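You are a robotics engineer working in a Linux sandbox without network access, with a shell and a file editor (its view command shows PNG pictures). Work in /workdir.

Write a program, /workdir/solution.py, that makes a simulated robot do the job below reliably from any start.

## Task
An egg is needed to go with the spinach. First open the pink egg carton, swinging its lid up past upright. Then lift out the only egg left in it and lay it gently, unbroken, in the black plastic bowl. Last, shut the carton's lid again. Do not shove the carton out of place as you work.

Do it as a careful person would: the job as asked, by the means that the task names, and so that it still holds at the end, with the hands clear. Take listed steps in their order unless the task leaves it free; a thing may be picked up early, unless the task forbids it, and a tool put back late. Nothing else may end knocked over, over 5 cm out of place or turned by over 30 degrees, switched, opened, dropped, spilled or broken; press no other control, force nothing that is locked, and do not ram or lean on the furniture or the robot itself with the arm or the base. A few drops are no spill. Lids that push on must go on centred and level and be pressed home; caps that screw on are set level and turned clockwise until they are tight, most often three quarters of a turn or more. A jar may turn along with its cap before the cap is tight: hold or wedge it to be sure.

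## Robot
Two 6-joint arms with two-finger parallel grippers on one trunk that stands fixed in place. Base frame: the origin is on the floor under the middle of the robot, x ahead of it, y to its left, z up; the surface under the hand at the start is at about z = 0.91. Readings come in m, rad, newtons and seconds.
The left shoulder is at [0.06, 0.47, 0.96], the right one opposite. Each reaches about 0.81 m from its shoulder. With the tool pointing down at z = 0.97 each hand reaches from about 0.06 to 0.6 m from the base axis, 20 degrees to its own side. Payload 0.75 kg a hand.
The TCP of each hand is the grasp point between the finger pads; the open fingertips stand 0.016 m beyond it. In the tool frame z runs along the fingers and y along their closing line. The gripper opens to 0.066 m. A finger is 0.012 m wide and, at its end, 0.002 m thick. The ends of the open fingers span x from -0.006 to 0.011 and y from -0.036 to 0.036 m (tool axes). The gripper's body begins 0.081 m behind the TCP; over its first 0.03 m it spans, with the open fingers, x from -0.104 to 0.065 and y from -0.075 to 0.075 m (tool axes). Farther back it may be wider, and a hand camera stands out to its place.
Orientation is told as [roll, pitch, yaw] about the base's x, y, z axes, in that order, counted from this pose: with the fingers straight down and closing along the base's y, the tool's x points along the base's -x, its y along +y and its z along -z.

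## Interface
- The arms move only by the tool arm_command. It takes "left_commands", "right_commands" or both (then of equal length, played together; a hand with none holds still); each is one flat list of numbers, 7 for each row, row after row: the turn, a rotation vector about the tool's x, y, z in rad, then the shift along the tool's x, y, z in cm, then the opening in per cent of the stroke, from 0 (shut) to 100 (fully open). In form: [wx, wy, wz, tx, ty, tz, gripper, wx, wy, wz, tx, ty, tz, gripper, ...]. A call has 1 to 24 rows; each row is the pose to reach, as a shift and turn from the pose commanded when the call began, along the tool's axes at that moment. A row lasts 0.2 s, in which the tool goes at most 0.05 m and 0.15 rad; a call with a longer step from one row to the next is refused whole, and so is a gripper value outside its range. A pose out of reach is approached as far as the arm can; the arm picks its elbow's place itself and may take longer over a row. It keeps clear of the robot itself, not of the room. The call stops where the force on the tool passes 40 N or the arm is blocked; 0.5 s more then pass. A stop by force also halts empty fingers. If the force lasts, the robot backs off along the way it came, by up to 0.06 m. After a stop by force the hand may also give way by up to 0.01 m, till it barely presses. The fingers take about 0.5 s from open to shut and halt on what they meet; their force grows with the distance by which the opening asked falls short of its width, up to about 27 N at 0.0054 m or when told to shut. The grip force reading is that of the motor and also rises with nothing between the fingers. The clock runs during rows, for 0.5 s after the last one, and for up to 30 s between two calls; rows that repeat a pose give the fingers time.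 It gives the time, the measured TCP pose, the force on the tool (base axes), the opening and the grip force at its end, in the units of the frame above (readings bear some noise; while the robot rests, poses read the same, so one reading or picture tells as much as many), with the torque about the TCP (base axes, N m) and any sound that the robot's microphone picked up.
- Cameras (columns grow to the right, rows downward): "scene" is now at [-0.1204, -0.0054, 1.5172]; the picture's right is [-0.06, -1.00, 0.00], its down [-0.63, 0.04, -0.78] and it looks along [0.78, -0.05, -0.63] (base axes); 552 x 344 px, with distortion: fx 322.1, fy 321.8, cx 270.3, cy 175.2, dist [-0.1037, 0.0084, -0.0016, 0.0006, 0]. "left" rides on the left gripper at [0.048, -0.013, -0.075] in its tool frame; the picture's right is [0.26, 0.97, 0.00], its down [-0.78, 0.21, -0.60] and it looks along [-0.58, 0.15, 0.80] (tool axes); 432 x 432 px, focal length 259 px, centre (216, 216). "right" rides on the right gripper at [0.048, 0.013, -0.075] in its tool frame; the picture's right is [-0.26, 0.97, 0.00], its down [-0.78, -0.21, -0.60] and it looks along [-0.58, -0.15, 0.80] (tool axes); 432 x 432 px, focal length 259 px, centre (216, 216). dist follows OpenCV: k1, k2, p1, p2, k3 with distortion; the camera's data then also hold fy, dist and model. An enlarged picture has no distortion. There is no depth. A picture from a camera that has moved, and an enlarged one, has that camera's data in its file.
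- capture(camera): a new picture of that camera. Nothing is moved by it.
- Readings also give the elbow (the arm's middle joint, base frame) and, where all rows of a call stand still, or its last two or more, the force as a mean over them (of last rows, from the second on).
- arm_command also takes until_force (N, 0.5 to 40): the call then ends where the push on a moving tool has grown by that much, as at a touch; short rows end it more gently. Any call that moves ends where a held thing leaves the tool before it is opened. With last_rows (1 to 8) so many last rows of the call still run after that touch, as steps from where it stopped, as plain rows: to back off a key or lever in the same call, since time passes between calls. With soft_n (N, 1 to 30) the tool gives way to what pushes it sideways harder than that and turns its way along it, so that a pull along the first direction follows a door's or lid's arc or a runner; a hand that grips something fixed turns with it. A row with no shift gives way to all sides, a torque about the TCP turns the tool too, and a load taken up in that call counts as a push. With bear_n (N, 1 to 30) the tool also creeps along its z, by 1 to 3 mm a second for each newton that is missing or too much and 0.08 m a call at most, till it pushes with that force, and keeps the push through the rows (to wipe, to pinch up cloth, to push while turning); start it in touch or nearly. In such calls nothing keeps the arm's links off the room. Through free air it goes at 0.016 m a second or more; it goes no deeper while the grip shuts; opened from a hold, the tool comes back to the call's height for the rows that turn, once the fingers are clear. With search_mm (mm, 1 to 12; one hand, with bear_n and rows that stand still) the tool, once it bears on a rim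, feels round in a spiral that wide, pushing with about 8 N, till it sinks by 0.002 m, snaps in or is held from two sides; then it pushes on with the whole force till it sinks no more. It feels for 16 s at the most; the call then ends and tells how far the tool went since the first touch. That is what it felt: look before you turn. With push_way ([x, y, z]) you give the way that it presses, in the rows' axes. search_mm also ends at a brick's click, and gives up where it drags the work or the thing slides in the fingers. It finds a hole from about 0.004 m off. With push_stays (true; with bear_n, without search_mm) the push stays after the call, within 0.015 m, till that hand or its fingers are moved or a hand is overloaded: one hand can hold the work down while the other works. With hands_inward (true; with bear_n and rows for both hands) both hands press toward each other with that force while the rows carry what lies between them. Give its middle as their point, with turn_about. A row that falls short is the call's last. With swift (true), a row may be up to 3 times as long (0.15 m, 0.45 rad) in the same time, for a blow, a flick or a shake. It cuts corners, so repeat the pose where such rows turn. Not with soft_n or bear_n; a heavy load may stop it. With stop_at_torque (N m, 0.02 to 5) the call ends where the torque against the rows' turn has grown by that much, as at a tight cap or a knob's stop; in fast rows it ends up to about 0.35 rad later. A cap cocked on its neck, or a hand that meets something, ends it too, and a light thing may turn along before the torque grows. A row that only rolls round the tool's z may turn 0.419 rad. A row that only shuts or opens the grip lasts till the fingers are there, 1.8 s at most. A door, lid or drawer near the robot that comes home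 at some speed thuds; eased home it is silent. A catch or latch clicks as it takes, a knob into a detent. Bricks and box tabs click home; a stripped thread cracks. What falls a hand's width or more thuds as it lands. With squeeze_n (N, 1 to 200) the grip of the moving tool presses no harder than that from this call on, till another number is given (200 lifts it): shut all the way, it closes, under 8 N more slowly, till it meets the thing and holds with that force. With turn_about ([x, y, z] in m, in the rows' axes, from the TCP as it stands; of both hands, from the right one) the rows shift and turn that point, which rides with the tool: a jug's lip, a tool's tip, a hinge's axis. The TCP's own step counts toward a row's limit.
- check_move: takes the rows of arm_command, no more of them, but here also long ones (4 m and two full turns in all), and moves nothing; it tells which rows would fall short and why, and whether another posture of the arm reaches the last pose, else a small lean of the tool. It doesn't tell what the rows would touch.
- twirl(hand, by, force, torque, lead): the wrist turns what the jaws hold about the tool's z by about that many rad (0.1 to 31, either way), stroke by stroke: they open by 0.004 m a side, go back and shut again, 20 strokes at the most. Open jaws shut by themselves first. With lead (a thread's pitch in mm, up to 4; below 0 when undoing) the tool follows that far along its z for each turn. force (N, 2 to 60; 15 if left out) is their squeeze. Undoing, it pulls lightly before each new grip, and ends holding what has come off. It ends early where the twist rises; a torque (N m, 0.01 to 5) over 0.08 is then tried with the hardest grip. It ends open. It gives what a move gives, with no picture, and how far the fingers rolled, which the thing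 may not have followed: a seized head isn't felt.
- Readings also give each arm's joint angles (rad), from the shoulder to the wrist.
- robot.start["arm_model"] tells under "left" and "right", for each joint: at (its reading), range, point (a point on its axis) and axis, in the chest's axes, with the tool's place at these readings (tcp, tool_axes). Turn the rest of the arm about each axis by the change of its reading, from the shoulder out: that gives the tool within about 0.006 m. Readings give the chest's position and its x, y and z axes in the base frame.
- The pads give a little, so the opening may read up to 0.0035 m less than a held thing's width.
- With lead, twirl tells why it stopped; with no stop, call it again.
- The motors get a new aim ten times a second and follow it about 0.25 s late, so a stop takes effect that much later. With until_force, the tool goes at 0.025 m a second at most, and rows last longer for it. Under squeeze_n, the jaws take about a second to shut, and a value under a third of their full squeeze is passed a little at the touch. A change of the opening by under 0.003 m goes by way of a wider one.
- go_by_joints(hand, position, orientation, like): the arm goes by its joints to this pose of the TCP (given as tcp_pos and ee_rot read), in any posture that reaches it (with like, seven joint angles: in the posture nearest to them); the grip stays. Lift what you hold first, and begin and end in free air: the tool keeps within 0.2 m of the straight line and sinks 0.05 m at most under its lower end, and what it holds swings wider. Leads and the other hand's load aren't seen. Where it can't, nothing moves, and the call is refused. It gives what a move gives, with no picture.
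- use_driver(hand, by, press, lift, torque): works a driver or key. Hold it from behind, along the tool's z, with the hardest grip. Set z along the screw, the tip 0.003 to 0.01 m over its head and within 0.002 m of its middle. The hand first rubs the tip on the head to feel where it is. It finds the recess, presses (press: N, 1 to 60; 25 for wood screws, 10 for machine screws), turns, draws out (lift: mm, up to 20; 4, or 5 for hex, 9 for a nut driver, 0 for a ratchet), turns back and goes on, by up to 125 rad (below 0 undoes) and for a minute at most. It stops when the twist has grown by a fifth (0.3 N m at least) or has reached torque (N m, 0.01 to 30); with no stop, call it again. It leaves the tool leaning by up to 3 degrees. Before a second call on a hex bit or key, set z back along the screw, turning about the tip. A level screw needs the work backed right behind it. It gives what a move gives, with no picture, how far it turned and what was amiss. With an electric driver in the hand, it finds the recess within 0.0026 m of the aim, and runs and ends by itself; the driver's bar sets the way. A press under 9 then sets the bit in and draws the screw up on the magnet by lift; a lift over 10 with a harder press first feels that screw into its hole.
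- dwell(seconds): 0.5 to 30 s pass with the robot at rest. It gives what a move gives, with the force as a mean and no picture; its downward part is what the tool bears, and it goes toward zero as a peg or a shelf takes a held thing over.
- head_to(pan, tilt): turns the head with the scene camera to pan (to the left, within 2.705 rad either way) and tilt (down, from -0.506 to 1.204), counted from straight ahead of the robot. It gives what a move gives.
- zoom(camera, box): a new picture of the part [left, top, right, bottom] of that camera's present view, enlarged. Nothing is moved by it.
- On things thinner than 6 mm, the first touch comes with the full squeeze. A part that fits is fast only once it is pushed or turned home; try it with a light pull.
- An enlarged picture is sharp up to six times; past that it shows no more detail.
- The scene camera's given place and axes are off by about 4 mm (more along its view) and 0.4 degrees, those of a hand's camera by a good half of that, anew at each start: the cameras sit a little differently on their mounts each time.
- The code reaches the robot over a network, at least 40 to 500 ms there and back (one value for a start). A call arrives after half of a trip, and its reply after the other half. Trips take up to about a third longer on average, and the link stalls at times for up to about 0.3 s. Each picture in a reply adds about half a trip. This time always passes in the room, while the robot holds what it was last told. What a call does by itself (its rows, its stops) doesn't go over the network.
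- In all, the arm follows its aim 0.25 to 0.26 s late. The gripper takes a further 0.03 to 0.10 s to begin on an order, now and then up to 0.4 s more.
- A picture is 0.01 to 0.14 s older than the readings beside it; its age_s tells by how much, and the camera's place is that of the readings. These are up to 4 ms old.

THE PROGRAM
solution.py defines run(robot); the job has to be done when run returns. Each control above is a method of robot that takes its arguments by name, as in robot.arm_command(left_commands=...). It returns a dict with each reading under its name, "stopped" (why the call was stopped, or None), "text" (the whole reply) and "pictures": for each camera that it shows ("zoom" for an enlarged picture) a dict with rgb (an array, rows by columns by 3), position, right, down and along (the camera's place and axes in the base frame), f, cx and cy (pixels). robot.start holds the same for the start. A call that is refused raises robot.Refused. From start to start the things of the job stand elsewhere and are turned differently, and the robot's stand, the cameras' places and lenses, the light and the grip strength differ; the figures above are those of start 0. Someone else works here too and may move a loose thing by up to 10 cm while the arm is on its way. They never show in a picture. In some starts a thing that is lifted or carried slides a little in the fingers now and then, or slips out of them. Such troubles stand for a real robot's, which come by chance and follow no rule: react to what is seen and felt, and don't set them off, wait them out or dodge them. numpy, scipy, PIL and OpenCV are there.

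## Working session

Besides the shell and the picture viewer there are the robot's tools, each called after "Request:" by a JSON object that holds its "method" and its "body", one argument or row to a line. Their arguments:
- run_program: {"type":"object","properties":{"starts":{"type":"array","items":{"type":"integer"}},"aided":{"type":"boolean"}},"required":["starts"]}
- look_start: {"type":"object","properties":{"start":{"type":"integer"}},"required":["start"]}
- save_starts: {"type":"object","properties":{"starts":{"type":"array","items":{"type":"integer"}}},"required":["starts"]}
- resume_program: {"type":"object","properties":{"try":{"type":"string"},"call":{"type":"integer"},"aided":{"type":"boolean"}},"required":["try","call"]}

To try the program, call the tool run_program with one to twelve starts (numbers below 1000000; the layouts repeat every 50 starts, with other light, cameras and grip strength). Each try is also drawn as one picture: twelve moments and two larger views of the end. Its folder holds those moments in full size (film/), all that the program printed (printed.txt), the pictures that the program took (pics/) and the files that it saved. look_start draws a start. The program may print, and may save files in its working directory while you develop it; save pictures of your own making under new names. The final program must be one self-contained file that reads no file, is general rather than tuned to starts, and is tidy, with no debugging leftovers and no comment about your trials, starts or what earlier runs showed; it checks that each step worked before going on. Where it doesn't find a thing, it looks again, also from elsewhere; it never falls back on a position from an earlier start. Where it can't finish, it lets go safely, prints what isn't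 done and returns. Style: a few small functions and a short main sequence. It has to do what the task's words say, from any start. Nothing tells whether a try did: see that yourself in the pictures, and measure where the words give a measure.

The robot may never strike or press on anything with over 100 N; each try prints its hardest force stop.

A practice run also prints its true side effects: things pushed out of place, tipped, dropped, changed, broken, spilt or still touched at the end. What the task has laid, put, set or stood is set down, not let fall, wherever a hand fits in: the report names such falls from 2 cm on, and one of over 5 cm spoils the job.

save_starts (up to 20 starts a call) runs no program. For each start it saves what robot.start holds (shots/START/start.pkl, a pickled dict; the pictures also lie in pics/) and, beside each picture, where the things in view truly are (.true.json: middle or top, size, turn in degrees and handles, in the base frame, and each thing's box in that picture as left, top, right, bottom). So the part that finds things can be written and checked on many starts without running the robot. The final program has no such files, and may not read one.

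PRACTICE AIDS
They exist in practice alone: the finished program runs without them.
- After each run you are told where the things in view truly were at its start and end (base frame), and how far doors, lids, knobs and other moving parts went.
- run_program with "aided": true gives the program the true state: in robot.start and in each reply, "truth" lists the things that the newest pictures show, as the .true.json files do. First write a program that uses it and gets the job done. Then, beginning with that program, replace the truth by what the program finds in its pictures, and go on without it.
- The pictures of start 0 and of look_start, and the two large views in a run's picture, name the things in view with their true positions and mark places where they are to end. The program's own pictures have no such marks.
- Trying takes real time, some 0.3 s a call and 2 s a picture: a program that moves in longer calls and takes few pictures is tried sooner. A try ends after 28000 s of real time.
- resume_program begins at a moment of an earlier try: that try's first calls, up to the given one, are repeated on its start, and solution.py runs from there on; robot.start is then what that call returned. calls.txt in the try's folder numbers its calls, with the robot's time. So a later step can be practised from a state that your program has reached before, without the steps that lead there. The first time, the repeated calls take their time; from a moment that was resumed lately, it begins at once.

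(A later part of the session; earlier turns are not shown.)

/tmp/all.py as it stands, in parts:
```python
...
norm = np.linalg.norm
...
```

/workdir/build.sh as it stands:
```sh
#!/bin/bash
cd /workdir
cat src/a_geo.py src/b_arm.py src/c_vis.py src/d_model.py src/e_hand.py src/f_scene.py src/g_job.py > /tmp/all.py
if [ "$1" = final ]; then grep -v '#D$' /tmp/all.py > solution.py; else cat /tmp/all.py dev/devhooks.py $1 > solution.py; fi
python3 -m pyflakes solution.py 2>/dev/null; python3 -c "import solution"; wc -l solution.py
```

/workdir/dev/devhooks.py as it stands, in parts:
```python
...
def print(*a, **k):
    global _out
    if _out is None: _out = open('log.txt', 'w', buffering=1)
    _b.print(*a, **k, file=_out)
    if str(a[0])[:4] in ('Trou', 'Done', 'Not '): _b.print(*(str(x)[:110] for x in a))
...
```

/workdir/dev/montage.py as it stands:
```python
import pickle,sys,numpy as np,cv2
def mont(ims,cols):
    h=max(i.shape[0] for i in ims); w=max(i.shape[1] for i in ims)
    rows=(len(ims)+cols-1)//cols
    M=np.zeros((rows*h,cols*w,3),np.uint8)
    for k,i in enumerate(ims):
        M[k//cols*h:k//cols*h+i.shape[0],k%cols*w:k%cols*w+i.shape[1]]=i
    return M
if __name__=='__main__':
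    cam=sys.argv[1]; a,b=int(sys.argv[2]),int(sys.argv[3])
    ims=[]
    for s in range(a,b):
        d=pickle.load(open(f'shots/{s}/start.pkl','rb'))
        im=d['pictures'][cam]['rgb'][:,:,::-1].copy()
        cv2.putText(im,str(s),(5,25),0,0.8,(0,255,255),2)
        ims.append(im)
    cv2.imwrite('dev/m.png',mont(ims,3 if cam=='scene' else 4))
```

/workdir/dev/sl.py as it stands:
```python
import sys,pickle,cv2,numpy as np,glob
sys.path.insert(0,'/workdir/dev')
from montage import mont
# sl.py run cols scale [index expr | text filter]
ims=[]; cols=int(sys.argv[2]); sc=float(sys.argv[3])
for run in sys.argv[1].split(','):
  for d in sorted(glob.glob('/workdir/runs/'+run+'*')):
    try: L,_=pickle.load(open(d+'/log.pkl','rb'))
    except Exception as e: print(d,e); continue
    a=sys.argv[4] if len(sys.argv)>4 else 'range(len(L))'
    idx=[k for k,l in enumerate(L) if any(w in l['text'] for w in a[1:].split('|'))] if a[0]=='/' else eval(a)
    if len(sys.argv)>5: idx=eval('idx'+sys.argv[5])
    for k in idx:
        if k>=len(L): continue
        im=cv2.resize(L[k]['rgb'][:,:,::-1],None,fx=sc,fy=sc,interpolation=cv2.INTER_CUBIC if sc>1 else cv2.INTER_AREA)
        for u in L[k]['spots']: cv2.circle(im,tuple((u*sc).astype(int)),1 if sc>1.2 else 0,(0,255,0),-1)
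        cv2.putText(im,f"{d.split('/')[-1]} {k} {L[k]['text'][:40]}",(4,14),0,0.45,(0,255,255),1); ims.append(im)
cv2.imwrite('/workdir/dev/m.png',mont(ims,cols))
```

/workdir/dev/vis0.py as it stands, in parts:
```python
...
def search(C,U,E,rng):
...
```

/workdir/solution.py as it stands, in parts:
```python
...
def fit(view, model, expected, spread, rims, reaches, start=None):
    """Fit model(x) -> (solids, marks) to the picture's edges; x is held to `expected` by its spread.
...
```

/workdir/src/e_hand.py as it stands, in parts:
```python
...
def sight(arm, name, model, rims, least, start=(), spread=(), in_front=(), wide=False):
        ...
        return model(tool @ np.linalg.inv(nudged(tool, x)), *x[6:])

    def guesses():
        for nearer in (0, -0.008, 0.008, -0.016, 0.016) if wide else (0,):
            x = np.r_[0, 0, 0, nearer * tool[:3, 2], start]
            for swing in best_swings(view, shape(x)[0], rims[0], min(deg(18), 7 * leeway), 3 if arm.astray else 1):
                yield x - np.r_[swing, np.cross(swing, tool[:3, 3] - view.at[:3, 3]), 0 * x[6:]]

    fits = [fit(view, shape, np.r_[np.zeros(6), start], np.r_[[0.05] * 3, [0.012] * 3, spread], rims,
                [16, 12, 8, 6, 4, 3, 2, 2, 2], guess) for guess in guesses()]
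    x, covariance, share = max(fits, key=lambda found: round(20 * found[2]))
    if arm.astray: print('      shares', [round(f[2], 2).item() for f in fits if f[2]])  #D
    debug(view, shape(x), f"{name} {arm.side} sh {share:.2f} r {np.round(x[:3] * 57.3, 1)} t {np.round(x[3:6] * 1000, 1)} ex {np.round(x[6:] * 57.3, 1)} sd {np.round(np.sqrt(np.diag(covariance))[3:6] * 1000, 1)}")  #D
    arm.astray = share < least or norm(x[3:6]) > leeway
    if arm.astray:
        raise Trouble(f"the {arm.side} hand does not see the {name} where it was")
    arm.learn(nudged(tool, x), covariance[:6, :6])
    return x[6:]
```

Request:
{"method": "run_program", "body": {
  "starts": [15015,21065,22115,23028],
  "aided": true
}}

```text
start 15015: the program ran to its end; ended at 300 s after 136 calls; force stops 0; side effects: none; picture: runs/037_start15015/film.png
truly, at the start (base frame, m): egg carton lid middle [0.503, -0.22, 0.979], turned to 6.8 degrees (shut 0.0, open 165.0); black plastic bowl middle [0.397, 0.172, 0.939], turned 94.0 degrees; egg carton middle [0.5, -0.22, 0.93], turned -90.0 degrees
truly, at the end (base frame, m): egg carton lid middle [0.5, -0.215, 0.973], turned to -0.0 degrees (shut 0.0, open 165.0); egg middle [0.4, 0.179, 0.934], turned -127.0 degrees; black plastic bowl middle [0.397, 0.172, 0.939], turned 94.0 degrees; spinach leaf middle [0.622, -0.567, 0.979], turned 10.0 degrees; spinach leaf middle [0.629, -0.58, 0.98], turned -169.0 degrees; spinach leaf middle [0.639, -0.54, 0.971], turned -47.0 degrees; spinach leaf middle [0.643, -0.529, 0.977], turned -42.0 degrees; spinach leaf middle [0.63, -0.612, 0.974], turned -140.0 degrees; egg carton middle [0.5, -0.215, 0.93], turned -88.0 degrees; spinach leaf middle [0.667, -0.508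, 0.973], turned 107.0 degrees; spinach leaf middle [0.668, -0.515, 0.975], turned 104.0 degrees; spinach leaf middle [0.642, -0.624, 0.967], turned -154.0 degrees; spinach leaf middle [0.654, -0.64, 0.972], turned -126.0 degrees; spinach leaf middle [0.679, -0.564, 0.971], turned -22.0 degrees; spinach leaf middle [0.662, -0.636, 0.973], turned -133.0 degrees; spinach leaf middle [0.686, -0.597, 0.982], turned 121.0 degrees
truly, parts that move: egg carton lid turns from 0 (shut) to 165 (open) degrees: 6.8 at the start, -0 to 104.2 on the way, -0 at the end; seasoning jar flip lid turns from 0 (shut) to 150 (open) degrees: -0 at the start, -0 to -0 on the way, -0 at the end
Trouble: the right hand does not see the carton where it was
Done: the egg lies in the bowl and the carton is shut.

start 21065: the program ran to its end; ended at 231 s after 114 calls; force stops 0; side effects: none; picture: runs/037_start21065/film.png
truly, at the start (base frame, m): egg carton lid middle [0.503, -0.22, 0.979], turned to 6.8 degrees (shut 0.0, open 165.0); black plastic bowl middle [0.397, 0.172, 0.939], turned 94.0 degrees; egg carton middle [0.5, -0.22, 0.93], turned -90.0 degrees
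truly, at the end (base frame, m): egg carton lid middle [0.499, -0.218, 0.973], turned to -0.0 degrees (shut 0.0, open 165.0); egg middle [0.401, 0.175, 0.934], turned -128.0 degrees; black plastic bowl middle [0.397, 0.172, 0.939], turned 94.0 degrees; spinach leaf middle [0.622, -0.567, 0.979], turned 10.0 degrees; spinach leaf middle [0.629, -0.58, 0.98], turned -169.0 degrees; spinach leaf middle [0.639, -0.54, 0.971], turned -47.0 degrees; spinach leaf middle [0.643, -0.529, 0.977], turned -42.0 degrees; egg carton middle [0.499, -0.218, 0.93], turned -89.0 degrees; spinach leaf middle [0.63, -0.612, 0.974], turned -140.0 degrees; spinach leaf middle [0.667, -0.508, 0.973], turned 107.0 degrees; spinach leaf middle [0.668, -0.515, 0.975], turned 104.0 degrees; spinach leaf middle [0.654, -0.64, 0.972], turned -126.0 degrees; spinach leaf middle [0.679, -0.564, 0.971], turned -22.0 degrees; spinach leaf middle [0.662, -0.636, 0.973], turned -133.0 degrees; spinach leaf middle [0.686, -0.597, 0.982], turned 121.0 degrees; spinach leaf middle [0.686, -0.582, 0.98], turned -57.0 degrees
truly, parts that move: egg carton lid turns from 0 (shut) to 165 (open) degrees: 6.8 at the start, -0 to 104.6 on the way, -0 at the end; seasoning jar flip lid turns from 0 (shut) to 150 (open) degrees: -0 at the start, -0 to -0 on the way, -0 at the end
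Done: the egg lies in the bowl and the carton is shut.

start 22115: the program ran to its end; ended at 229 s after 117 calls; force stops 0; side effects: none; picture: runs/037_start22115/film.png
truly, at the start (base frame, m): egg carton lid middle [0.503, -0.22, 0.979], turned to 6.8 degrees (shut 0.0, open 165.0); black plastic bowl middle [0.397, 0.172, 0.939], turned 94.0 degrees; egg carton middle [0.5, -0.22, 0.93], turned -90.0 degrees
truly, at the end (base frame, m): egg carton lid middle [0.499, -0.219, 0.973], turned to -0.0 degrees (shut 0.0, open 165.0); egg middle [0.399, 0.176, 0.934], turned -127.0 degrees; black plastic bowl middle [0.398, 0.171, 0.939], turned 94.0 degrees; spinach leaf middle [0.622, -0.567, 0.979], turned 10.0 degrees; spinach leaf middle [0.629, -0.581, 0.98], turned -169.0 degrees; spinach leaf middle [0.639, -0.54, 0.971], turned -47.0 degrees; spinach leaf middle [0.643, -0.53, 0.977], turned -42.0 degrees; egg carton middle [0.499, -0.219, 0.93], turned -90.0 degrees; spinach leaf middle [0.63, -0.612, 0.974], turned -140.0 degrees; spinach leaf middle [0.667, -0.509, 0.973], turned 107.0 degrees; spinach leaf middle [0.668, -0.515, 0.975], turned 104.0 degrees; spinach leaf middle [0.642, -0.624, 0.967], turned -154.0 degrees; spinach leaf middle [0.654, -0.64, 0.972], turned -126.0 degrees; spinach leaf middle [0.679, -0.564, 0.971], turned -22.0 degrees; spinach leaf middle [0.662, -0.636, 0.973], turned -133.0 degrees; spinach leaf middle [0.686, -0.597, 0.982], turned 121.0 degrees
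truly, parts that move: egg carton lid turns from 0 (shut) to 165 (open) degrees: 6.8 at the start, -0 to 105.5 on the way, -0 at the end; seasoning jar flip lid turns from 0 (shut) to 150 (open) degrees: -0 at the start, -0 to -0 on the way, -0 at the end
Done: the egg lies in the bowl and the carton is shut.

start 23028: the program ran to its end; ended at 273 s after 118 calls; force stops 0; side effects: none; picture: runs/037_start23028/film.png
truly, at the start (base frame, m): egg carton lid middle [0.603, -0.17, 0.979], turned to 6.8 degrees (shut 0.0, open 165.0); black plastic bowl middle [0.508, 0.18, 0.939], turned 150.0 degrees; egg carton middle [0.6, -0.17, 0.93], turned -90.0 degrees
truly, at the end (base frame, m): egg carton lid middle [0.599, -0.164, 0.973], turned to -0.0 degrees (shut 0.0, open 165.0); egg middle [0.509, 0.185, 0.934], turned -94.0 degrees; black plastic bowl middle [0.508, 0.18, 0.939], turned 150.0 degrees
truly, parts that move: egg carton lid turns from 0 (shut) to 165 (open) degrees: 6.8 at the start, -0 to 105 on the way, -0 at the end; seasoning jar flip lid turns from 0 (shut) to 150 (open) degrees: -0 at the start, -0 to -0 on the way, -0 at the end
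Done: the egg lies in the bowl and the carton is shut.
```

```bash
cd /workdir && python3 dev/su.py 037; grep -h -A1 "shares" runs/037*/log.txt | cut -c1-150; head -8 runs/037_start15015/calls.txt | tr '\n' ';'
```

```text
037_start15015 | ct open+0,+0 grip+1,+0 grip+0,-1 pinc+0,-1 turn-1,+5 pres+0,+4 | lid 104.0 102.8 61.8 -0.0 | gap 0.0409 0.0412 | F20 str0.505 | ease r0.33 r0.63 r0.57 l0.8 r0.33 r0.34 r0.27 | c0.71 | e0.79 | b0.85 | fc0.82 fb0.76 fe1.75/0.12/1.09 | lay 0.934@111
037_start21065 | ct open+0,+0 grip+2,+0 grip+0,-1 pinc+0,-1 turn-1,+2 pres-1,+2 | lid 104.4 103.0 60.3 -0.0 | gap 0.0408 0.0412 | F19 str0.504 | ease r0.36 r0.65 r0.56 l0.81 r0.32 r0.26 | c0.85 | e0.80 | b0.85 | fc0.82 fb0.76 fe2.06/0.09/1.18 | lay 0.934@110
037_start22115 | ct open+0,+0 grip+2,+0 grip+2,+0 pinc+2,+0 turn-1,+1 pres-1,+1 | lid 104.9 104.7 55.2 -0.0 | gap 0.0415 0.0408 | F18 str0.506 | ease r0.25 r0.66 r0.56 l0.79 r0.33 r0.28 | c0.77 | e0.88 | b0.94 | fc0.77 fb0.66 fe1.81/0.12/1.12 | lay 0.935@116
037_start23028 | ct open+1,+0 grip+1,+0 grip+0,-1 pinc+0,-1 turn-2,+7 pres-1,+6 | lid 104.6 102.8 59.8 -0.0 | gap 0.0389 0.0427 | F28 str0.560 | ease r0.29 r0.32 r0.46 l0.29 r0.32 r0.29 | c0.85 | e0.76 | b0.84 | fc0.86 fb0.53 fe1.75/0.11/1.00 | lay 0.936@107
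      shares [0.9, 0.38, 0.45, 0.9, 0.46, 0.57, 0.9, 0.16, 0.45, 0.9, 0.47, 0.46, 0.9, 0.18, 0.45]
  [2] carton right sh 0.90 r [ 1.6 -1.6 -1.2] t [4.3 2.4 1. ] ex [6.5] sd [1.5 1.3 1.7]
--
      shares [0.53, 0.79, 0.33, 0.49, 0.79, 0.31, 0.51, 0.79, 0.27, 0.79, 0.51, 0.37, 0.52, 0.79, 0.75]
  [13] egg left sh 0.79 r [-3.6 -0.8  3.3] t [29.7  7.7 37.1] ex [ 3.3 -4.6] sd [5.4 4.  4.9]
--
      shares [0.72, 0.4, 0.25, 0.71, 0.4, 0.33, 0.7, 0.29, 0.43, 0.7, 0.23, 0.29, 0.61, 0.14, 0.43]
  [24] carton right sh 0.72 r [-0.7  0.2 -0.1] t [-0.3  2.4  0.7] ex [106.3] sd [1.4 2.8 1.2]
--
      shares [0.91, 0.41, 0.15, 0.9, 0.91, 0.18, 0.91, 0.31, 0.45, 0.9, 0.26, 0.89, 0.59, 0.91, 0.13]
  [2] carton right sh 0.91 r [ 1.6 -1.6 -1.9] t [-13.2   4.1   1.2] ex [6.2] sd [1.4 1.4 1.7]
--
      shares [0.8, 0.42, 0.12, 0.8, 0.61, 0.33, 0.8, 0.43, 0.18, 0.8, 0.59, 0.34, 0.37, 0.65, 0.13]
  [13] egg left sh 0.80 r [-3.3 -0.3  2.2] t [15.3  8.  35.1] ex [ 2.2 -6.6] sd [5.3 3.9 4.8]
--
      shares [0.67, 0.44, 0.39, 0.9, 0.48, 0.37, 0.58, 0.25, 0.18, 0.9, 0.4, 0.48, 0.27, 0.15, 0.23]
  [2] carton right sh 0.90 r [ 1.7 -1.3 -1.6] t [-20.4   3.9   1.9] ex [6.4] sd [1.5 1.5 1.8]
--
      shares [0.48, 0.89, 0.19, 0.89, 0.56, 0.19, 0.53, 0.89, 0.17, 0.89, 0.57, 0.21, 0.53, 0.89, 0.27]
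  [13] egg left sh 0.89 r [-3.2 -0.1  1.6] t [ 7.4 12.1 31.6] ex [ 5.5 -7.2] sd [5.4 4.1 5. ]
--
      shares [0.9, 0.23, 0.9, 0.89, 0.22, 0.9, 0.9, 0.45, 0.31, 0.9, 0.48, 0.91, 0.9, 0.43, 0.5]
  [2] carton right sh 0.90 r [ 3.8  1.8 -1.9] t [  1.2 -10.9  -3.9] ex [6.3] sd [1.4 1.4 1.7]
--
      shares [0.82, 0.44, 0.38, 0.82, 0.33, 0.46, 0.82, 0.36, 0.31, 0.82, 0.46, 0.41, 0.82, 0.25, 0.42]
  [13] egg left sh 0.82 r [-1.2 -0.6  0.4] t [ 8.6 -3.1 12.1] ex [-1.3  4.1] sd [4.7 3.3 4.3]
1 4.1 s arm_command;2 4.4 s capture;3 5.0 s zoom;4 8.1 s zoom;5 12.7 s arm_command;6 14.0 s dwell;7 14.2 s capture;8 23.2 s arm_command;
```

```bash
cd /workdir && ls runs | tail -5 && grep -B3 -A1 "Trouble" runs/037_start15015/log.txt | cut -c1-170; grep -h -A3 "plan pinch" runs/03[2-7]*/log.txt | grep -c "carton"; python3 - <<'E'
import glob,re,numpy as np
out=[]
for d in sorted(glob.glob('runs/03[2-7]*')):
    try: L=[l for l in open(d+'/log.txt').read().splitlines() if not l.startswith('        ~') and 'shares' not in l]
    except Exception: continue
    for k,l in enumerate(L):
        if 'pinched' in l or ('Trouble' in l and 'carton' in l):
            m=re.search(r'sh (\S+) r \[(.*?)\] t \[(.*?)\]',L[k-1])
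            if m:
                t=np.array(m[3].split(),float); r=np.array(m[2].split(),float)
                out.append((round(float(np.linalg.norm(t)),1),round(float(np.linalg.norm(r)),1),float(m[1]),d[5:]))
out.sort(); print(len(out),[o[0] for o in out]); print(out[-6:])
E
python3 dev/sl.py 037_start15015 4 0.7 '[20,21,22,24,25,26]'
```

```text
036_start7236
037_start15015
037_start21065
037_start22115
037_start23028
        ~ 198.2 0.003 err [-1.6  1.  -4. ] rot [-0.1  0.5  0.5] lead [  0  10 -12  -3   1   1] dq [-1  0 -9 -6  8  5] bowl [0.397, 0.172, 0.939]
        ~ 199.4 0.003 err [-0.1  1.4 -1.8] rot [0.3 0.2 0.3] lead [  0   8 -10  -6   8   1] dq [ 0 -2 -2 -4  8  0] bowl [0.397, 0.172, 0.939]
  [22] carton right sh 0.71 r [-0.6 -0.3 -2.2] t [11.3 -6.2 -3.7] ex [104.4] sd [ 8.1 11.2  3.3]
Trouble: the right hand does not see the carton where it was
        ~ 203.4 None err [-0.6 -2.3  4.4] rot [ 0.5 -0.3 -0.2] lead [  6 -22   3  -6   5   0] dq [ 4 10  0 -5  0  2] bowl [0.397, 0.172, 0.939]
75
46 [0.3, 0.4, 0.5, 0.5, 0.6, 0.6, 0.9, 1.0, 1.0, 1.0, 1.1, 1.1, 1.2, 1.2, 1.3, 1.3, 1.4, 1.4, 1.5, 1.6, 1.7, 1.7, 1.7, 1.8, 1.8, 1.9, 2.0, 2.0, 2.0, 2.1, 2.1, 2.3, 2.5, 2.6, 2.6, 2.6, 2.6, 2.7, 2.8, 2.9, 3.0, 3.5, 3.8, 4.7, 13.4, 20.6]
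[(3.0, 0.3, 0.99, '033_start100012'), (3.5, 0.5, 0.98, '033_start40004'), (3.8, 0.6, 1.0, '033_start60006'), (4.7, 1.3, 0.98, '034_start86'), (13.4, 2.3, 0.71, '037_start15015'), (20.6, 3.6, 0.67, '032_start1028')]
```

View /workdir/dev/m.png

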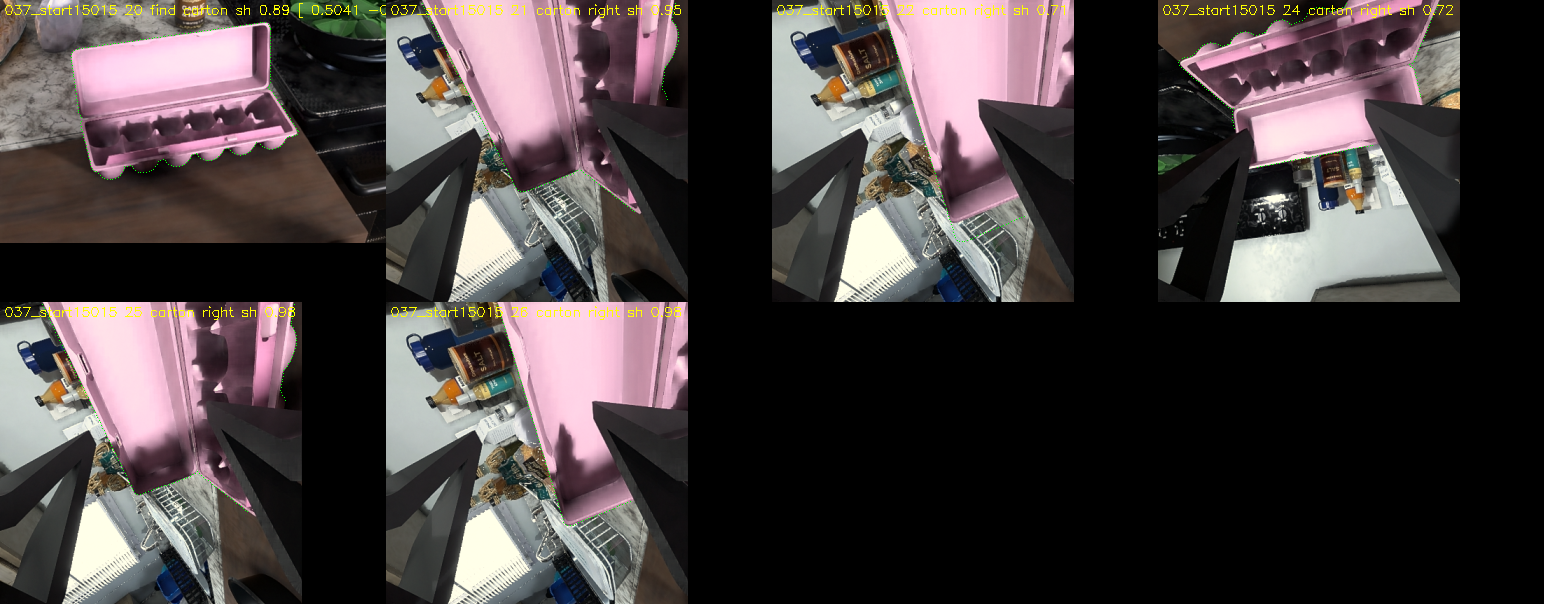

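```bash
cd /workdir && python3 - <<'E'
import sys; sys.path.insert(0,'dev'); from ed import *
sub('e_hand.py','''    def guesses():
        for nearer in (0, -0.008, 0.008, -0.016, 0.016) if wide else (0,):
            x = np.r_[0, 0, 0, nearer * tool[:3, 2], start]
''','''    def guesses():
        yield expected
        for nearer in (0, -0.008, 0.008, -0.016, 0.016) if wide else (0,):
            x = np.r_[0, 0, 0, nearer * tool[:3, 2], start]
''')
sub('e_hand.py','''    fits = [fit(view, shape, np.r_[np.zeros(6), start], np.r_[[0.05] * 3, [0.012] * 3, spread], rims,
                [16, 12, 8, 6, 4, 3, 2, 2, 2], guess) for guess in guesses()]''','''    expected, spread = np.r_[np.zeros(6), start], np.r_[[0.05] * 3, [0.012] * 3, spread]
    fits = [fit(view, shape, expected, spread, rims, [16, 12, 8, 6, 4, 3, 2, 2, 2], guess) for guess in guesses()]''')
E
./build.sh && grep -n "^def sight" -A36 solution.py | grep -v "#D"
```

```text
1145 solution.py
554:def sight(arm, name, model, rims, least, start=(), spread=(), in_front=(), wide=False):
555-    """Fit a thing of known place in the hand's picture, and so learn where the hand truly is.
556-
557-    model(move, *extra) gives the thing's shape, moved by a pose; its fitted extras are returned.
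558-    At least the share `least` of its outline has to show.
559-    A thing far from its place may have been moved: that is believed only at a second try,
560-    when the head camera has found it anew.
561-    """
562-    leeway = 0.012 if not wide else 0.08 if arm.astray else 0.03
563-    view, tool = hand_view(arm), arm.true()
564-    view.hidden |= view.cover(in_front, grow=8)
565-
566-    def shape(x):
567-        return model(tool @ np.linalg.inv(nudged(tool, x)), *x[6:])
568-
569-    def guesses():
570-        yield expected
571-        for nearer in (0, -0.008, 0.008, -0.016, 0.016) if wide else (0,):
572-            x = np.r_[0, 0, 0, nearer * tool[:3, 2], start]
573-            for swing in best_swings(view, shape(x)[0], rims[0], min(deg(18), 7 * leeway), 3 if arm.astray else 1):
574-                yield x - np.r_[swing, np.cross(swing, tool[:3, 3] - view.at[:3, 3]), 0 * x[6:]]
575-
576-    expected, spread = np.r_[np.zeros(6), start], np.r_[[0.05] * 3, [0.012] * 3, spread]
577-    fits = [fit(view, shape, expected, spread, rims, [16, 12, 8, 6, 4, 3, 2, 2, 2], guess) for guess in guesses()]
578-    x, covariance, share = max(fits, key=lambda found: round(20 * found[2]))
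581-    arm.astray = share < least or norm(x[3:6]) > leeway
582-    if arm.astray:
583-        raise Trouble(f"the {arm.side} hand does not see the {name} where it was")
584-    arm.learn(nudged(tool, x), covariance[:6, :6])
585-    return x[6:]
586-
587-
588-# ---------------------------------------------------------------- the scene
589-
590-MIDDLE = np.array([0.5, 0.05, TABLE])
```

Request:
{"method": "run_program", "body": {
  "starts": [31015,32028,33008,34023,35024,36030,37031,38010],
  "aided": true
}}

```text
start 31015: the program ran to its end; ended at 240 s after 112 calls; force stops 0; side effects: none; picture: runs/038_start31015/film.png
truly, at the start (base frame, m): egg carton lid middle [0.503, -0.22, 0.979], turned to 6.8 degrees (shut 0.0, open 165.0); black plastic bowl middle [0.397, 0.172, 0.939], turned 94.0 degrees; egg carton middle [0.5, -0.22, 0.93], turned -90.0 degrees
truly, at the end (base frame, m): egg carton lid middle [0.501, -0.218, 0.973], turned to -0.0 degrees (shut 0.0, open 165.0); egg middle [0.403, 0.174, 0.934], turned -126.0 degrees; black plastic bowl middle [0.397, 0.172, 0.939], turned 94.0 degrees; spinach leaf middle [0.622, -0.567, 0.979], turned 10.0 degrees; spinach leaf middle [0.629, -0.581, 0.98], turned -169.0 degrees; spinach leaf middle [0.639, -0.54, 0.971], turned -47.0 degrees; spinach leaf middle [0.643, -0.53, 0.977], turned -42.0 degrees; spinach leaf middle [0.63, -0.612, 0.974], turned -140.0 degrees; egg carton middle [0.501, -0.218, 0.93], turned -89.0 degrees; spinach leaf middle [0.667, -0.509, 0.973], turned 107.0 degrees; spinach leaf middle [0.668, -0.515, 0.975], turned 104.0 degrees; spinach leaf middle [0.642, -0.624, 0.967], turned -154.0 degrees; spinach leaf middle [0.654, -0.64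, 0.972], turned -126.0 degrees; spinach leaf middle [0.679, -0.564, 0.971], turned -22.0 degrees; spinach leaf middle [0.662, -0.636, 0.973], turned -133.0 degrees; spinach leaf middle [0.686, -0.597, 0.982], turned 121.0 degrees
truly, parts that move: egg carton lid turns from 0 (shut) to 165 (open) degrees: 6.8 at the start, -0 to 103.2 on the way, -0 at the end; seasoning jar flip lid turns from 0 (shut) to 150 (open) degrees: -0 at the start, -0 to -0 on the way, -0 at the end
Done: the egg lies in the bowl and the carton is shut.

start 32028: the program ran to its end; ended at 262 s after 115 calls; force stops 0; side effects: none; picture: runs/038_start32028/film.png
truly, at the start (base frame, m): egg carton lid middle [0.603, -0.17, 0.979], turned to 6.8 degrees (shut 0.0, open 165.0); black plastic bowl middle [0.508, 0.18, 0.939], turned 150.0 degrees; egg carton middle [0.6, -0.17, 0.93], turned -90.0 degrees
truly, at the end (base frame, m): egg carton lid middle [0.6, -0.168, 0.973], turned to -0.0 degrees (shut 0.0, open 165.0); egg middle [0.505, 0.187, 0.934], turned -108.0 degrees; black plastic bowl middle [0.508, 0.18, 0.939], turned 150.0 degrees
truly, parts that move: egg carton lid turns from 0 (shut) to 165 (open) degrees: 6.8 at the start, -0 to 105.4 on the way, -0 at the end; seasoning jar flip lid turns from 0 (shut) to 150 (open) degrees: -0 at the start, -0 to -0 on the way, -0 at the end
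Done: the egg lies in the bowl and the carton is shut.

start 33008: the program ran to its end; ended at 267 s after 133 calls; force stops 0; side effects: none; picture: runs/038_start33008/film.png
truly, at the start (base frame, m): egg carton lid middle [0.653, -0.22, 0.979], turned to 6.8 degrees (shut 0.0, open 165.0); black plastic bowl middle [0.5, 0.108, 0.939], turned -2.0 degrees; egg carton middle [0.65, -0.22, 0.93], turned -90.0 degrees
truly, at the end (base frame, m): egg carton lid middle [0.645, -0.22, 0.973], turned to -0.0 degrees (shut 0.0, open 165.0); egg middle [0.509, 0.116, 0.934], turned -100.0 degrees; black plastic bowl middle [0.5, 0.108, 0.939], turned -2.0 degrees
truly, parts that move: egg carton lid turns from 0 (shut) to 165 (open) degrees: 6.8 at the start, -0 to 105.2 on the way, -0 at the end; seasoning jar flip lid turns from 0 (shut) to 150 (open) degrees: -0 at the start, -0 to -0 on the way, -0 at the end
Done: the egg lies in the bowl and the carton is shut.

start 34023: the program ran to its end; ended at 234 s after 111 calls; force stops 0; side effects: none; picture: runs/038_start34023/film.png
truly, at the start (base frame, m): egg carton lid middle [0.453, -0.17, 0.979], turned to 6.8 degrees (shut 0.0, open 165.0); black plastic bowl middle [0.364, 0.209, 0.939], turned 13.0 degrees; egg carton middle [0.45, -0.17, 0.93], turned -90.0 degrees; spinach leaf middle [0.596, 0.322, 0.918], turned -69.0 degrees; salad tub lid middle [0.675, 0.298, 0.999], turned 11.0 degrees; spinach leaf middle [0.593, -0.479, 0.977], turned -42.0 degrees
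truly, at the end (base frame, m): egg carton lid middle [0.452, -0.167, 0.973], turned to -0.0 degrees (shut 0.0, open 165.0); egg middle [0.366, 0.215, 0.934], turned -127.0 degrees; black plastic bowl middle [0.364, 0.209, 0.939], turned 13.0 degrees; spinach leaf middle [0.572, -0.517, 0.979], turned 10.0 degrees; spinach leaf middle [0.579, -0.53, 0.98], turned -169.0 degrees; spinach leaf middle [0.589, -0.49, 0.971], turned -47.0 degrees; spinach leaf middle [0.593, -0.479, 0.977], turned -42.0 degrees; spinach leaf middle [0.58, -0.562, 0.974], turned -140.0 degrees; spinach leaf middle [0.592, -0.574, 0.967], turned -154.0 degrees; spinach leaf middle [0.618, -0.465, 0.975], turned 104.0 degrees; spinach leaf middle [0.617, -0.458, 0.973], turned 107.0 degrees; spinach leaf middle [0.604, -0.59, 0.972], turned -126.0 degrees; spinach leaf middle [0.612, -0.586, 0.973], turned -133.0 degrees; spinach leaf middle [0.629, -0.514, 0.971], turned -22.0 degrees; spinach leaf middle [0.636, -0.547, 0.982], turned 121.0 degrees; spinach leaf middle [0.635, -0.55, 0.987], turned 29.0 degrees
truly, parts that move: egg carton lid turns from 0 (shut) to 165 (open) degrees: 6.8 at the start, -0 to 105.4 on the way, -0 at the end; seasoning jar flip lid turns from 0 (shut) to 150 (open) degrees: -0 at the start, -0 to -0 on the way, -0 at the end
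Done: the egg lies in the bowl and the carton is shut.

start 35024: the program ran to its end; ended at 248 s after 116 calls; force stops 0; side effects: none; picture: runs/038_start35024/film.png
truly, at the start (base frame, m): egg carton lid middle [0.503, -0.22, 0.979], turned to 6.8 degrees (shut 0.0, open 165.0); black plastic bowl middle [0.403, 0.155, 0.939], turned 49.0 degrees; egg carton middle [0.5, -0.22, 0.93], turned -90.0 degrees
truly, at the end (base frame, m): egg carton lid middle [0.498, -0.217, 0.973], turned to -0.0 degrees (shut 0.0, open 165.0); egg middle [0.409, 0.153, 0.933], turned -139.0 degrees; black plastic bowl middle [0.403, 0.155, 0.939], turned 49.0 degrees; spinach leaf middle [0.622, -0.567, 0.979], turned 10.0 degrees; spinach leaf middle [0.629, -0.581, 0.98], turned -169.0 degrees; spinach leaf middle [0.639, -0.54, 0.971], turned -47.0 degrees; spinach leaf middle [0.643, -0.53, 0.977], turned -42.0 degrees; egg carton middle [0.498, -0.217, 0.93], turned -90.0 degrees; spinach leaf middle [0.63, -0.612, 0.974], turned -140.0 degrees; spinach leaf middle [0.667, -0.509, 0.973], turned 107.0 degrees; spinach leaf middle [0.668, -0.515, 0.975], turned 104.0 degrees; spinach leaf middle [0.642, -0.624, 0.967], turned -154.0 degrees; spinach leaf middle [0.654, -0.64, 0.972], turned -126.0 degrees; spinach leaf middle [0.679, -0.564, 0.971], turned -22.0 degrees; spinach leaf middle [0.662, -0.636, 0.973], turned -133.0 degrees; spinach leaf middle [0.686, -0.597, 0.982], turned 121.0 degrees
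truly, parts that move: egg carton lid turns from 0 (shut) to 165 (open) degrees: 6.8 at the start, -0 to 105.9 on the way, -0 at the end; seasoning jar flip lid turns from 0 (shut) to 150 (open) degrees: -0 at the start, -0 to -0 on the way, -0 at the end
Done: the egg lies in the bowl and the carton is shut.

start 36030: the program ran to its end; ended at 253 s after 121 calls; force stops 0; side effects: none; picture: runs/038_start36030/film.png
truly, at the start (base frame, m): egg carton lid middle [0.553, -0.12, 0.979], turned to 6.8 degrees (shut 0.0, open 165.0); black plastic bowl middle [0.458, 0.256, 0.939], turned -130.0 degrees; egg carton middle [0.55, -0.12, 0.93], turned -90.0 degrees
truly, at the end (base frame, m): egg carton lid middle [0.551, -0.115, 0.973], turned to -0.0 degrees (shut 0.0, open 165.0); egg middle [0.456, 0.257, 0.934], turned -101.0 degrees; black plastic bowl middle [0.458, 0.256, 0.939], turned -130.0 degrees; spinach leaf middle [0.672, -0.467, 0.979], turned 10.0 degrees; spinach leaf middle [0.679, -0.481, 0.98], turned -169.0 degrees; spinach leaf middle [0.68, -0.512, 0.974], turned -140.0 degrees; spinach leaf middle [0.689, -0.44, 0.971], turned -47.0 degrees; spinach leaf middle [0.693, -0.43, 0.977], turned -42.0 degrees
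truly, parts that move: egg carton lid turns from 0 (shut) to 165 (open) degrees: 6.8 at the start, -0 to 104.9 on the way, -0 at the end; seasoning jar flip lid turns from 0 (shut) to 150 (open) degrees: -0 at the start, -0 to -0 on the way, -0 at the end
Done: the egg lies in the bowl and the carton is shut.

start 37031: the program ran to its end; ended at 260 s after 114 calls; force stops 0; side effects: none; picture: runs/038_start37031/film.png
truly, at the start (base frame, m): egg carton lid middle [0.503, -0.22, 0.979], turned to 6.8 degrees (shut 0.0, open 165.0); black plastic bowl middle [0.392, 0.14, 0.939], turned -111.0 degrees; egg carton middle [0.5, -0.22, 0.93], turned -90.0 degrees
truly, at the end (base frame, m): egg carton lid middle [0.495, -0.217, 0.973], turned to -0.0 degrees (shut 0.0, open 165.0); egg middle [0.395, 0.143, 0.934], turned -133.0 degrees; black plastic bowl middle [0.392, 0.14, 0.939], turned -111.0 degrees; spinach leaf middle [0.622, -0.567, 0.979], turned 10.0 degrees; spinach leaf middle [0.629, -0.581, 0.98], turned -169.0 degrees; spinach leaf middle [0.639, -0.54, 0.971], turned -47.0 degrees; spinach leaf middle [0.643, -0.53, 0.977], turned -42.0 degrees; egg carton middle [0.495, -0.217, 0.93], turned -90.0 degrees; spinach leaf middle [0.63, -0.612, 0.974], turned -140.0 degrees; spinach leaf middle [0.667, -0.509, 0.973], turned 107.0 degrees; spinach leaf middle [0.668, -0.515, 0.975], turned 104.0 degrees; spinach leaf middle [0.642, -0.624, 0.967], turned -154.0 degrees; spinach leaf middle [0.654, -0.64, 0.972], turned -126.0 degrees; spinach leaf middle [0.679, -0.564, 0.971], turned -22.0 degrees; spinach leaf middle [0.662, -0.636, 0.973], turned -133.0 degrees; spinach leaf middle [0.686, -0.597, 0.982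], turned 121.0 degrees
truly, parts that move: egg carton lid turns from 0 (shut) to 165 (open) degrees: 6.8 at the start, -0 to 105.1 on the way, -0 at the end; seasoning jar flip lid turns from 0 (shut) to 150 (open) degrees: -0 at the start, -0 to -0 on the way, -0 at the end
Done: the egg lies in the bowl and the carton is shut.

start 38010: the program ran to its end; ended at 191 s after 97 calls; force stops 0; side effects: none; picture: runs/038_start38010/film.png
truly, at the start (base frame, m): egg carton lid middle [0.453, -0.02, 0.979], turned to 6.8 degrees (shut 0.0, open 165.0); black plastic bowl middle [0.388, 0.377, 0.939], turned 62.0 degrees; spinach leaf middle [0.58, -0.412, 0.974], turned -140.0 degrees; spinach leaf middle [0.579, -0.38, 0.98], turned -169.0 degrees; spinach leaf middle [0.572, -0.367, 0.979], turned 10.0 degrees; spinach leaf middle [0.604, -0.44, 0.972], turned -126.0 degrees; spinach leaf middle [0.612, -0.436, 0.973], turned -133.0 degrees; spinach leaf middle [0.589, -0.34, 0.971], turned -47.0 degrees; spinach leaf middle [0.593, -0.329, 0.977], turned -42.0 degrees; egg carton middle [0.45, -0.02, 0.93], turned -90.0 degrees; spinach leaf middle [0.635, -0.4, 0.987], turned 29.0 degrees; spinach leaf middle [0.636, -0.397, 0.982], turned 121.0 degrees; spinach leaf middle [0.636, -0.382, 0.98], turned -57.0 degrees; spinach leaf middle [0.644, -0.455, 0.967], turned 107.0 degrees; spinach leaf middle [0.635, -0.408, 0.96], turned 76.0 degrees; spinach leaf middle [0.629, -0.364, 0.971], turned -22.0 degrees
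truly, at the end (base frame, m): egg carton lid middle [0.453, -0.021, 0.973], turned to -0.0 degrees (shut 0.0, open 165.0); egg middle [0.424, 0.373, 0.934], turned -102.0 degrees; black plastic bowl middle [0.393, 0.376, 0.939], turned 62.0 degrees; spinach leaf middle [0.58, -0.412, 0.974], turned -140.0 degrees; spinach leaf middle [0.579, -0.38, 0.98], turned -169.0 degrees; spinach leaf middle [0.572, -0.367, 0.979], turned 10.0 degrees; spinach leaf middle [0.604, -0.44, 0.972], turned -126.0 degrees; spinach leaf middle [0.612, -0.436, 0.973], turned -133.0 degrees; spinach leaf middle [0.589, -0.34, 0.971], turned -47.0 degrees; spinach leaf middle [0.593, -0.329, 0.977], turned -42.0 degrees; spinach leaf middle [0.596, 0.472, 0.918], turned -69.0 degrees; spinach leaf middle [0.635, -0.4, 0.987], turned 29.0 degrees; spinach leaf middle [0.636, -0.397, 0.982], turned 121.0 degrees; spinach leaf middle [0.636, -0.382, 0.98], turned -57.0 degrees; spinach leaf middle [0.644, -0.455, 0.967], turned 107.0 degrees; spinach leaf middle [0.629, -0.364, 0.971], turned -22.0 degrees
truly, parts that move: egg carton lid turns from 0 (shut) to 165 (open) degrees: 6.8 at the start, -0 to 103.9 on the way, -0 at the end; seasoning jar flip lid turns from 0 (shut) to 150 (open) degrees: -0 at the start, -0 to -0 on the way, -0 at the end
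Done: the egg lies in the bowl and the carton is shut.
```

```bash
cd /workdir && python3 dev/su.py 038
```

```text
038_start31015 | ct open+0,+0 grip+1,+0 grip+1,+0 pinc+4,-1 turn+0,+3 pres+1,+2 | lid 102.8 102.6 60.7 -0.0 | gap 0.0407 0.0409 | F18 str0.506 | ease r0.35 r0.62 r0.58 l0.79 r0.33 r0.27 | c0.89 | e0.78 | b0.84 | fc0.78 fb0.77 fe1.79/0.16/0.87 | lay 0.937@111
038_start32028 | ct open+0,+0 grip+2,+0 grip+1,-1 pinc+1,-1 turn-1,+2 pres+0,+2 | lid 105.0 104.2 60.3 -0.0 | gap 0.0391 0.0428 | F28 str0.564 | ease r0.31 r0.34 r0.47 l0.28 r0.29 r0.3 | c0.81 | e0.78 | b0.88 | fc0.89 fb0.78 fe1.80/0.34/1.00 | lay 0.934@108
038_start33008 | ct open+1,+0 grip+2,+1 grip-1,-1 pinc-6,+0 turn-4,+1 pres-5,+0 | lid 104.9 105.2 60.0 -0.0 | gap 0.0405 0.0429 | F30 str0.565 | ease r0.23 r0.27 r0.37 l0.26 r0.11 r0.23 | c0.84 | e0.74 | b0.88 | fc0.88 fb0.72 fe1.90/0.28/1.84 | lay 0.935@100
038_start34023 | ct open+0,+0 grip+2,+1 grip+2,+1 pinc+5,+1 turn+1,+4 pres+2,+3 | lid 105.2 104.5 60.8 -0.0 | gap 0.041 0.0411 | F21 str0.497 | ease r0.36 r0.69 r0.45 l0.76 r0.32 r0.42 | c0.68 | e0.78 | b0.93 | fc0.88 fb0.82 fe2.03/0.08/1.35 | lay 0.936@110
038_start35024 | ct open+1,+0 grip+2,+1 grip+0,-1 pinc+1,+0 turn-3,+2 pres-2,+2 | lid 105.4 105.6 60.1 -0.0 | gap 0.0409 0.0409 | F22 str0.504 | ease r0.26 r0.64 r0.55 l0.82 r0.33 r0.29 | c0.73 | e0.84 | b0.89 | fc0.83 fb0.71 fe2.53/0.19/1.05 | lay 0.934@109
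038_start36030 | ct open+1,+0 grip+2,+1 grip+1,+0 pinc+3,+0 turn+1,+5 pres+1,+5 | lid 104.5 99.3 60.3 -0.0 | gap 0.039 0.0425 | F25 str0.548 | ease r0.33 r0.41 r0.59 l0.79 r0.32 r0.41 | c0.73 | e0.78 | b0.87 | fc0.72 fb0.77 fe1.24/0.15/0.69/0.71/0.67/0.48/0.35/0.07 | lay 0.934@109
038_start37031 | ct open+0,+0 grip+1,+0 grip+0,-2 pinc+0,-2 turn-4,+2 pres-5,+3 | lid 104.9 104.0 52.8 -0.0 | gap 0.0408 0.0401 | F20 str0.508 | ease r0.36 r0.64 r0.57 l0.81 r0.35 r0.32 | c0.73 | e0.79 | b0.85 | fc0.81 fb0.78 fe2.12/0.09/1.13 | lay 0.934@109
038_start38010 | ct open+1,+0 grip+2,-1 pinc+2,+0 turn+3,-2 pres+3,-1 | lid 103.6 103.6 60.4 -0.0 | gap 0.0405 | F20 str0.558 | ease r0.6 l0.26 l0.76 r0.61 r0.64 | c0.70 | e1.00 | b0.91 | fc0.86 fb0.79 fe2.09/0.03/1.23 | lay 0.941@16
```

```bash
cd /workdir && python3 - <<'E'
import glob,re
B=[];Eg=[]
for d in sorted(glob.glob('runs/03[2-8]*')):
    try: L=open(d+'/log.txt').read().splitlines()
    except Exception: continue
    laid=False; egg=[]
    for l in L:
        if 'released' in l: laid=True
        m=re.search(r'\[(\d+)\] find bowl sh (\S+) \[(.*?)\]',l)
        if m: B.append((float(m[2]),d[5:],int(m[1]),laid,sorted(eval(m[3]))[-2:]))
        m=re.search(r'\[(\d+)\] find egg sh (\S+)',l)
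        if m and laid: egg.append((float(m[2]),int(m[1])))
    if egg: Eg.append((max(egg),d[5:],egg[1][0]))
for b in sorted(B)[:8]: print(b)
print('second best coarse', max(b[4][0] for b in B))
print(sorted(Eg)[:8])
E
grep -n "def find_bowl" -A48 src/f_scene.py | grep "#D"; cat dev/sl.py dev/lg.py
```

```text
(0.26, '035_start86', 15, False, [0.57, 0.59])
(0.47, '036_start136', 6, False, [0.5, 0.53])
(0.48, '036_start136', 8, False, [0.39, 0.54])
(0.48, '036_start136', 15, True, [0.44, 0.63])
(0.49, '032_start8387', 15, True, [0.38, 0.82])
(0.5, '032_start8387', 6, False, [0.43, 0.8])
(0.5, '036_start136', 1, False, [0.42, 0.53])
(0.53, '037_start23028', 6, False, [0.33, 0.65])
second best coarse 0.57
[((0.53, 16), '032_start21', 0.35), ((0.65, 15), '033_start110018', 0.65), ((0.71, 20), '038_start36030', 0.69), ((0.75, 21), '035_start5221', 0.65), ((0.79, 19), '033_start100012', 0.74), ((0.83, 20), '036_start13008', 0.73), ((0.84, 18), '032_start7322', 0.76), ((0.84, 18), '033_start40004', 0.45)]
126-        debug(view, model(x), f"find bowl sh {share:.2f} {[round(float(f[2]), 2) for f in guesses]} {x.round(4)}")  #D
151-    debug(view, egg_model(egg), f"find egg sh {score * 10:.2f} {egg[:3, 3].round(4)} {egg[:3, 2].round(2)}")  #D
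import sys,pickle,cv2,numpy as np,glob
sys.path.insert(0,'/workdir/dev')
from montage import mont
# sl.py run cols scale [index expr | text filter]
ims=[]; cols=int(sys.argv[2]); sc=float(sys.argv[3])
for run in sys.argv[1].split(','):
  for d in sorted(glob.glob('/workdir/runs/'+run+'*')):
    try: L,_=pickle.load(open(d+'/log.pkl','rb'))
    except Exception as e: print(d,e); continue
    a=sys.argv[4] if len(sys.argv)>4 else 'range(len(L))'
    idx=[k for k,l in enumerate(L) if any(w in l['text'] for w in a[1:].split('|'))] if a[0]=='/' else eval(a)
    if len(sys.argv)>5: idx=eval('idx'+sys.argv[5])
    for k in idx:
        if k>=len(L): continue
        im=cv2.resize(L[k]['rgb'][:,:,::-1],None,fx=sc,fy=sc,interpolation=cv2.INTER_CUBIC if sc>1 else cv2.INTER_AREA)
        for u in L[k]['spots']: cv2.circle(im,tuple((u*sc).astype(int)),1 if sc>1.2 else 0,(0,255,0),-1)
        cv2.putText(im,f"{d.split('/')[-1]} {k} {L[k]['text'][:40]}",(4,14),0,0.45,(0,255,255),1); ims.append(im)
cv2.imwrite('/workdir/dev/m.png',mont(ims,cols))
import sys,pickle,glob,numpy as np,cv2
sys.path.insert(0,'/workdir'); sys.path.insert(0,'/workdir/dev')
import solution as S
from solution import *
from montage import mont
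def load(run):
    return pickle.load(open(glob.glob('/workdir/runs/'+run+'*')[0]+'/log.pkl','rb'))[0]
def view_of(l):
    at=l['at']
    v=View(dict(rgb=l['rgb'],position=at[:3,3],right=at[:3,0],down=at[:3,1],along=at[:3,2],f=l['focal'][0],fy=l['focal'][1],cx=l['centre'][0],cy=l['centre'][1],dist=l['dist']))
    v.hidden=np.unpackbits(l['hidden'])[:v.size[0]*v.size[1]].reshape(v.size).astype(bool)
    return v
def draw(v,sc=2,shape=None,lines=(),text='',gamma=1):
    im=cv2.resize((255*(v.rgb/255)**gamma).astype(np.uint8)[:,:,::-1],None,fx=sc,fy=sc,interpolation=cv2.INTER_CUBIC if sc>1 else cv2.INTER_AREA)
    if shape is not None:
        b,n,k=outline(v,*shape)
        if len(b):
            for u in v.project(b@corners_of(shape)): cv2.circle(im,tuple((u*sc).astype(int)),1 if sc>1.2 else 0,(0,255,0),-1)
    for P,c in lines:
        cv2.polylines(im,[np.round(v.project(P)*sc*8-4).astype(np.int32)],False,c,1,cv2.LINE_AA,3)
    cv2.putText(im,text,(4,14),0,0.45,(0,255,255),1)
    return im
from builtins import print
```

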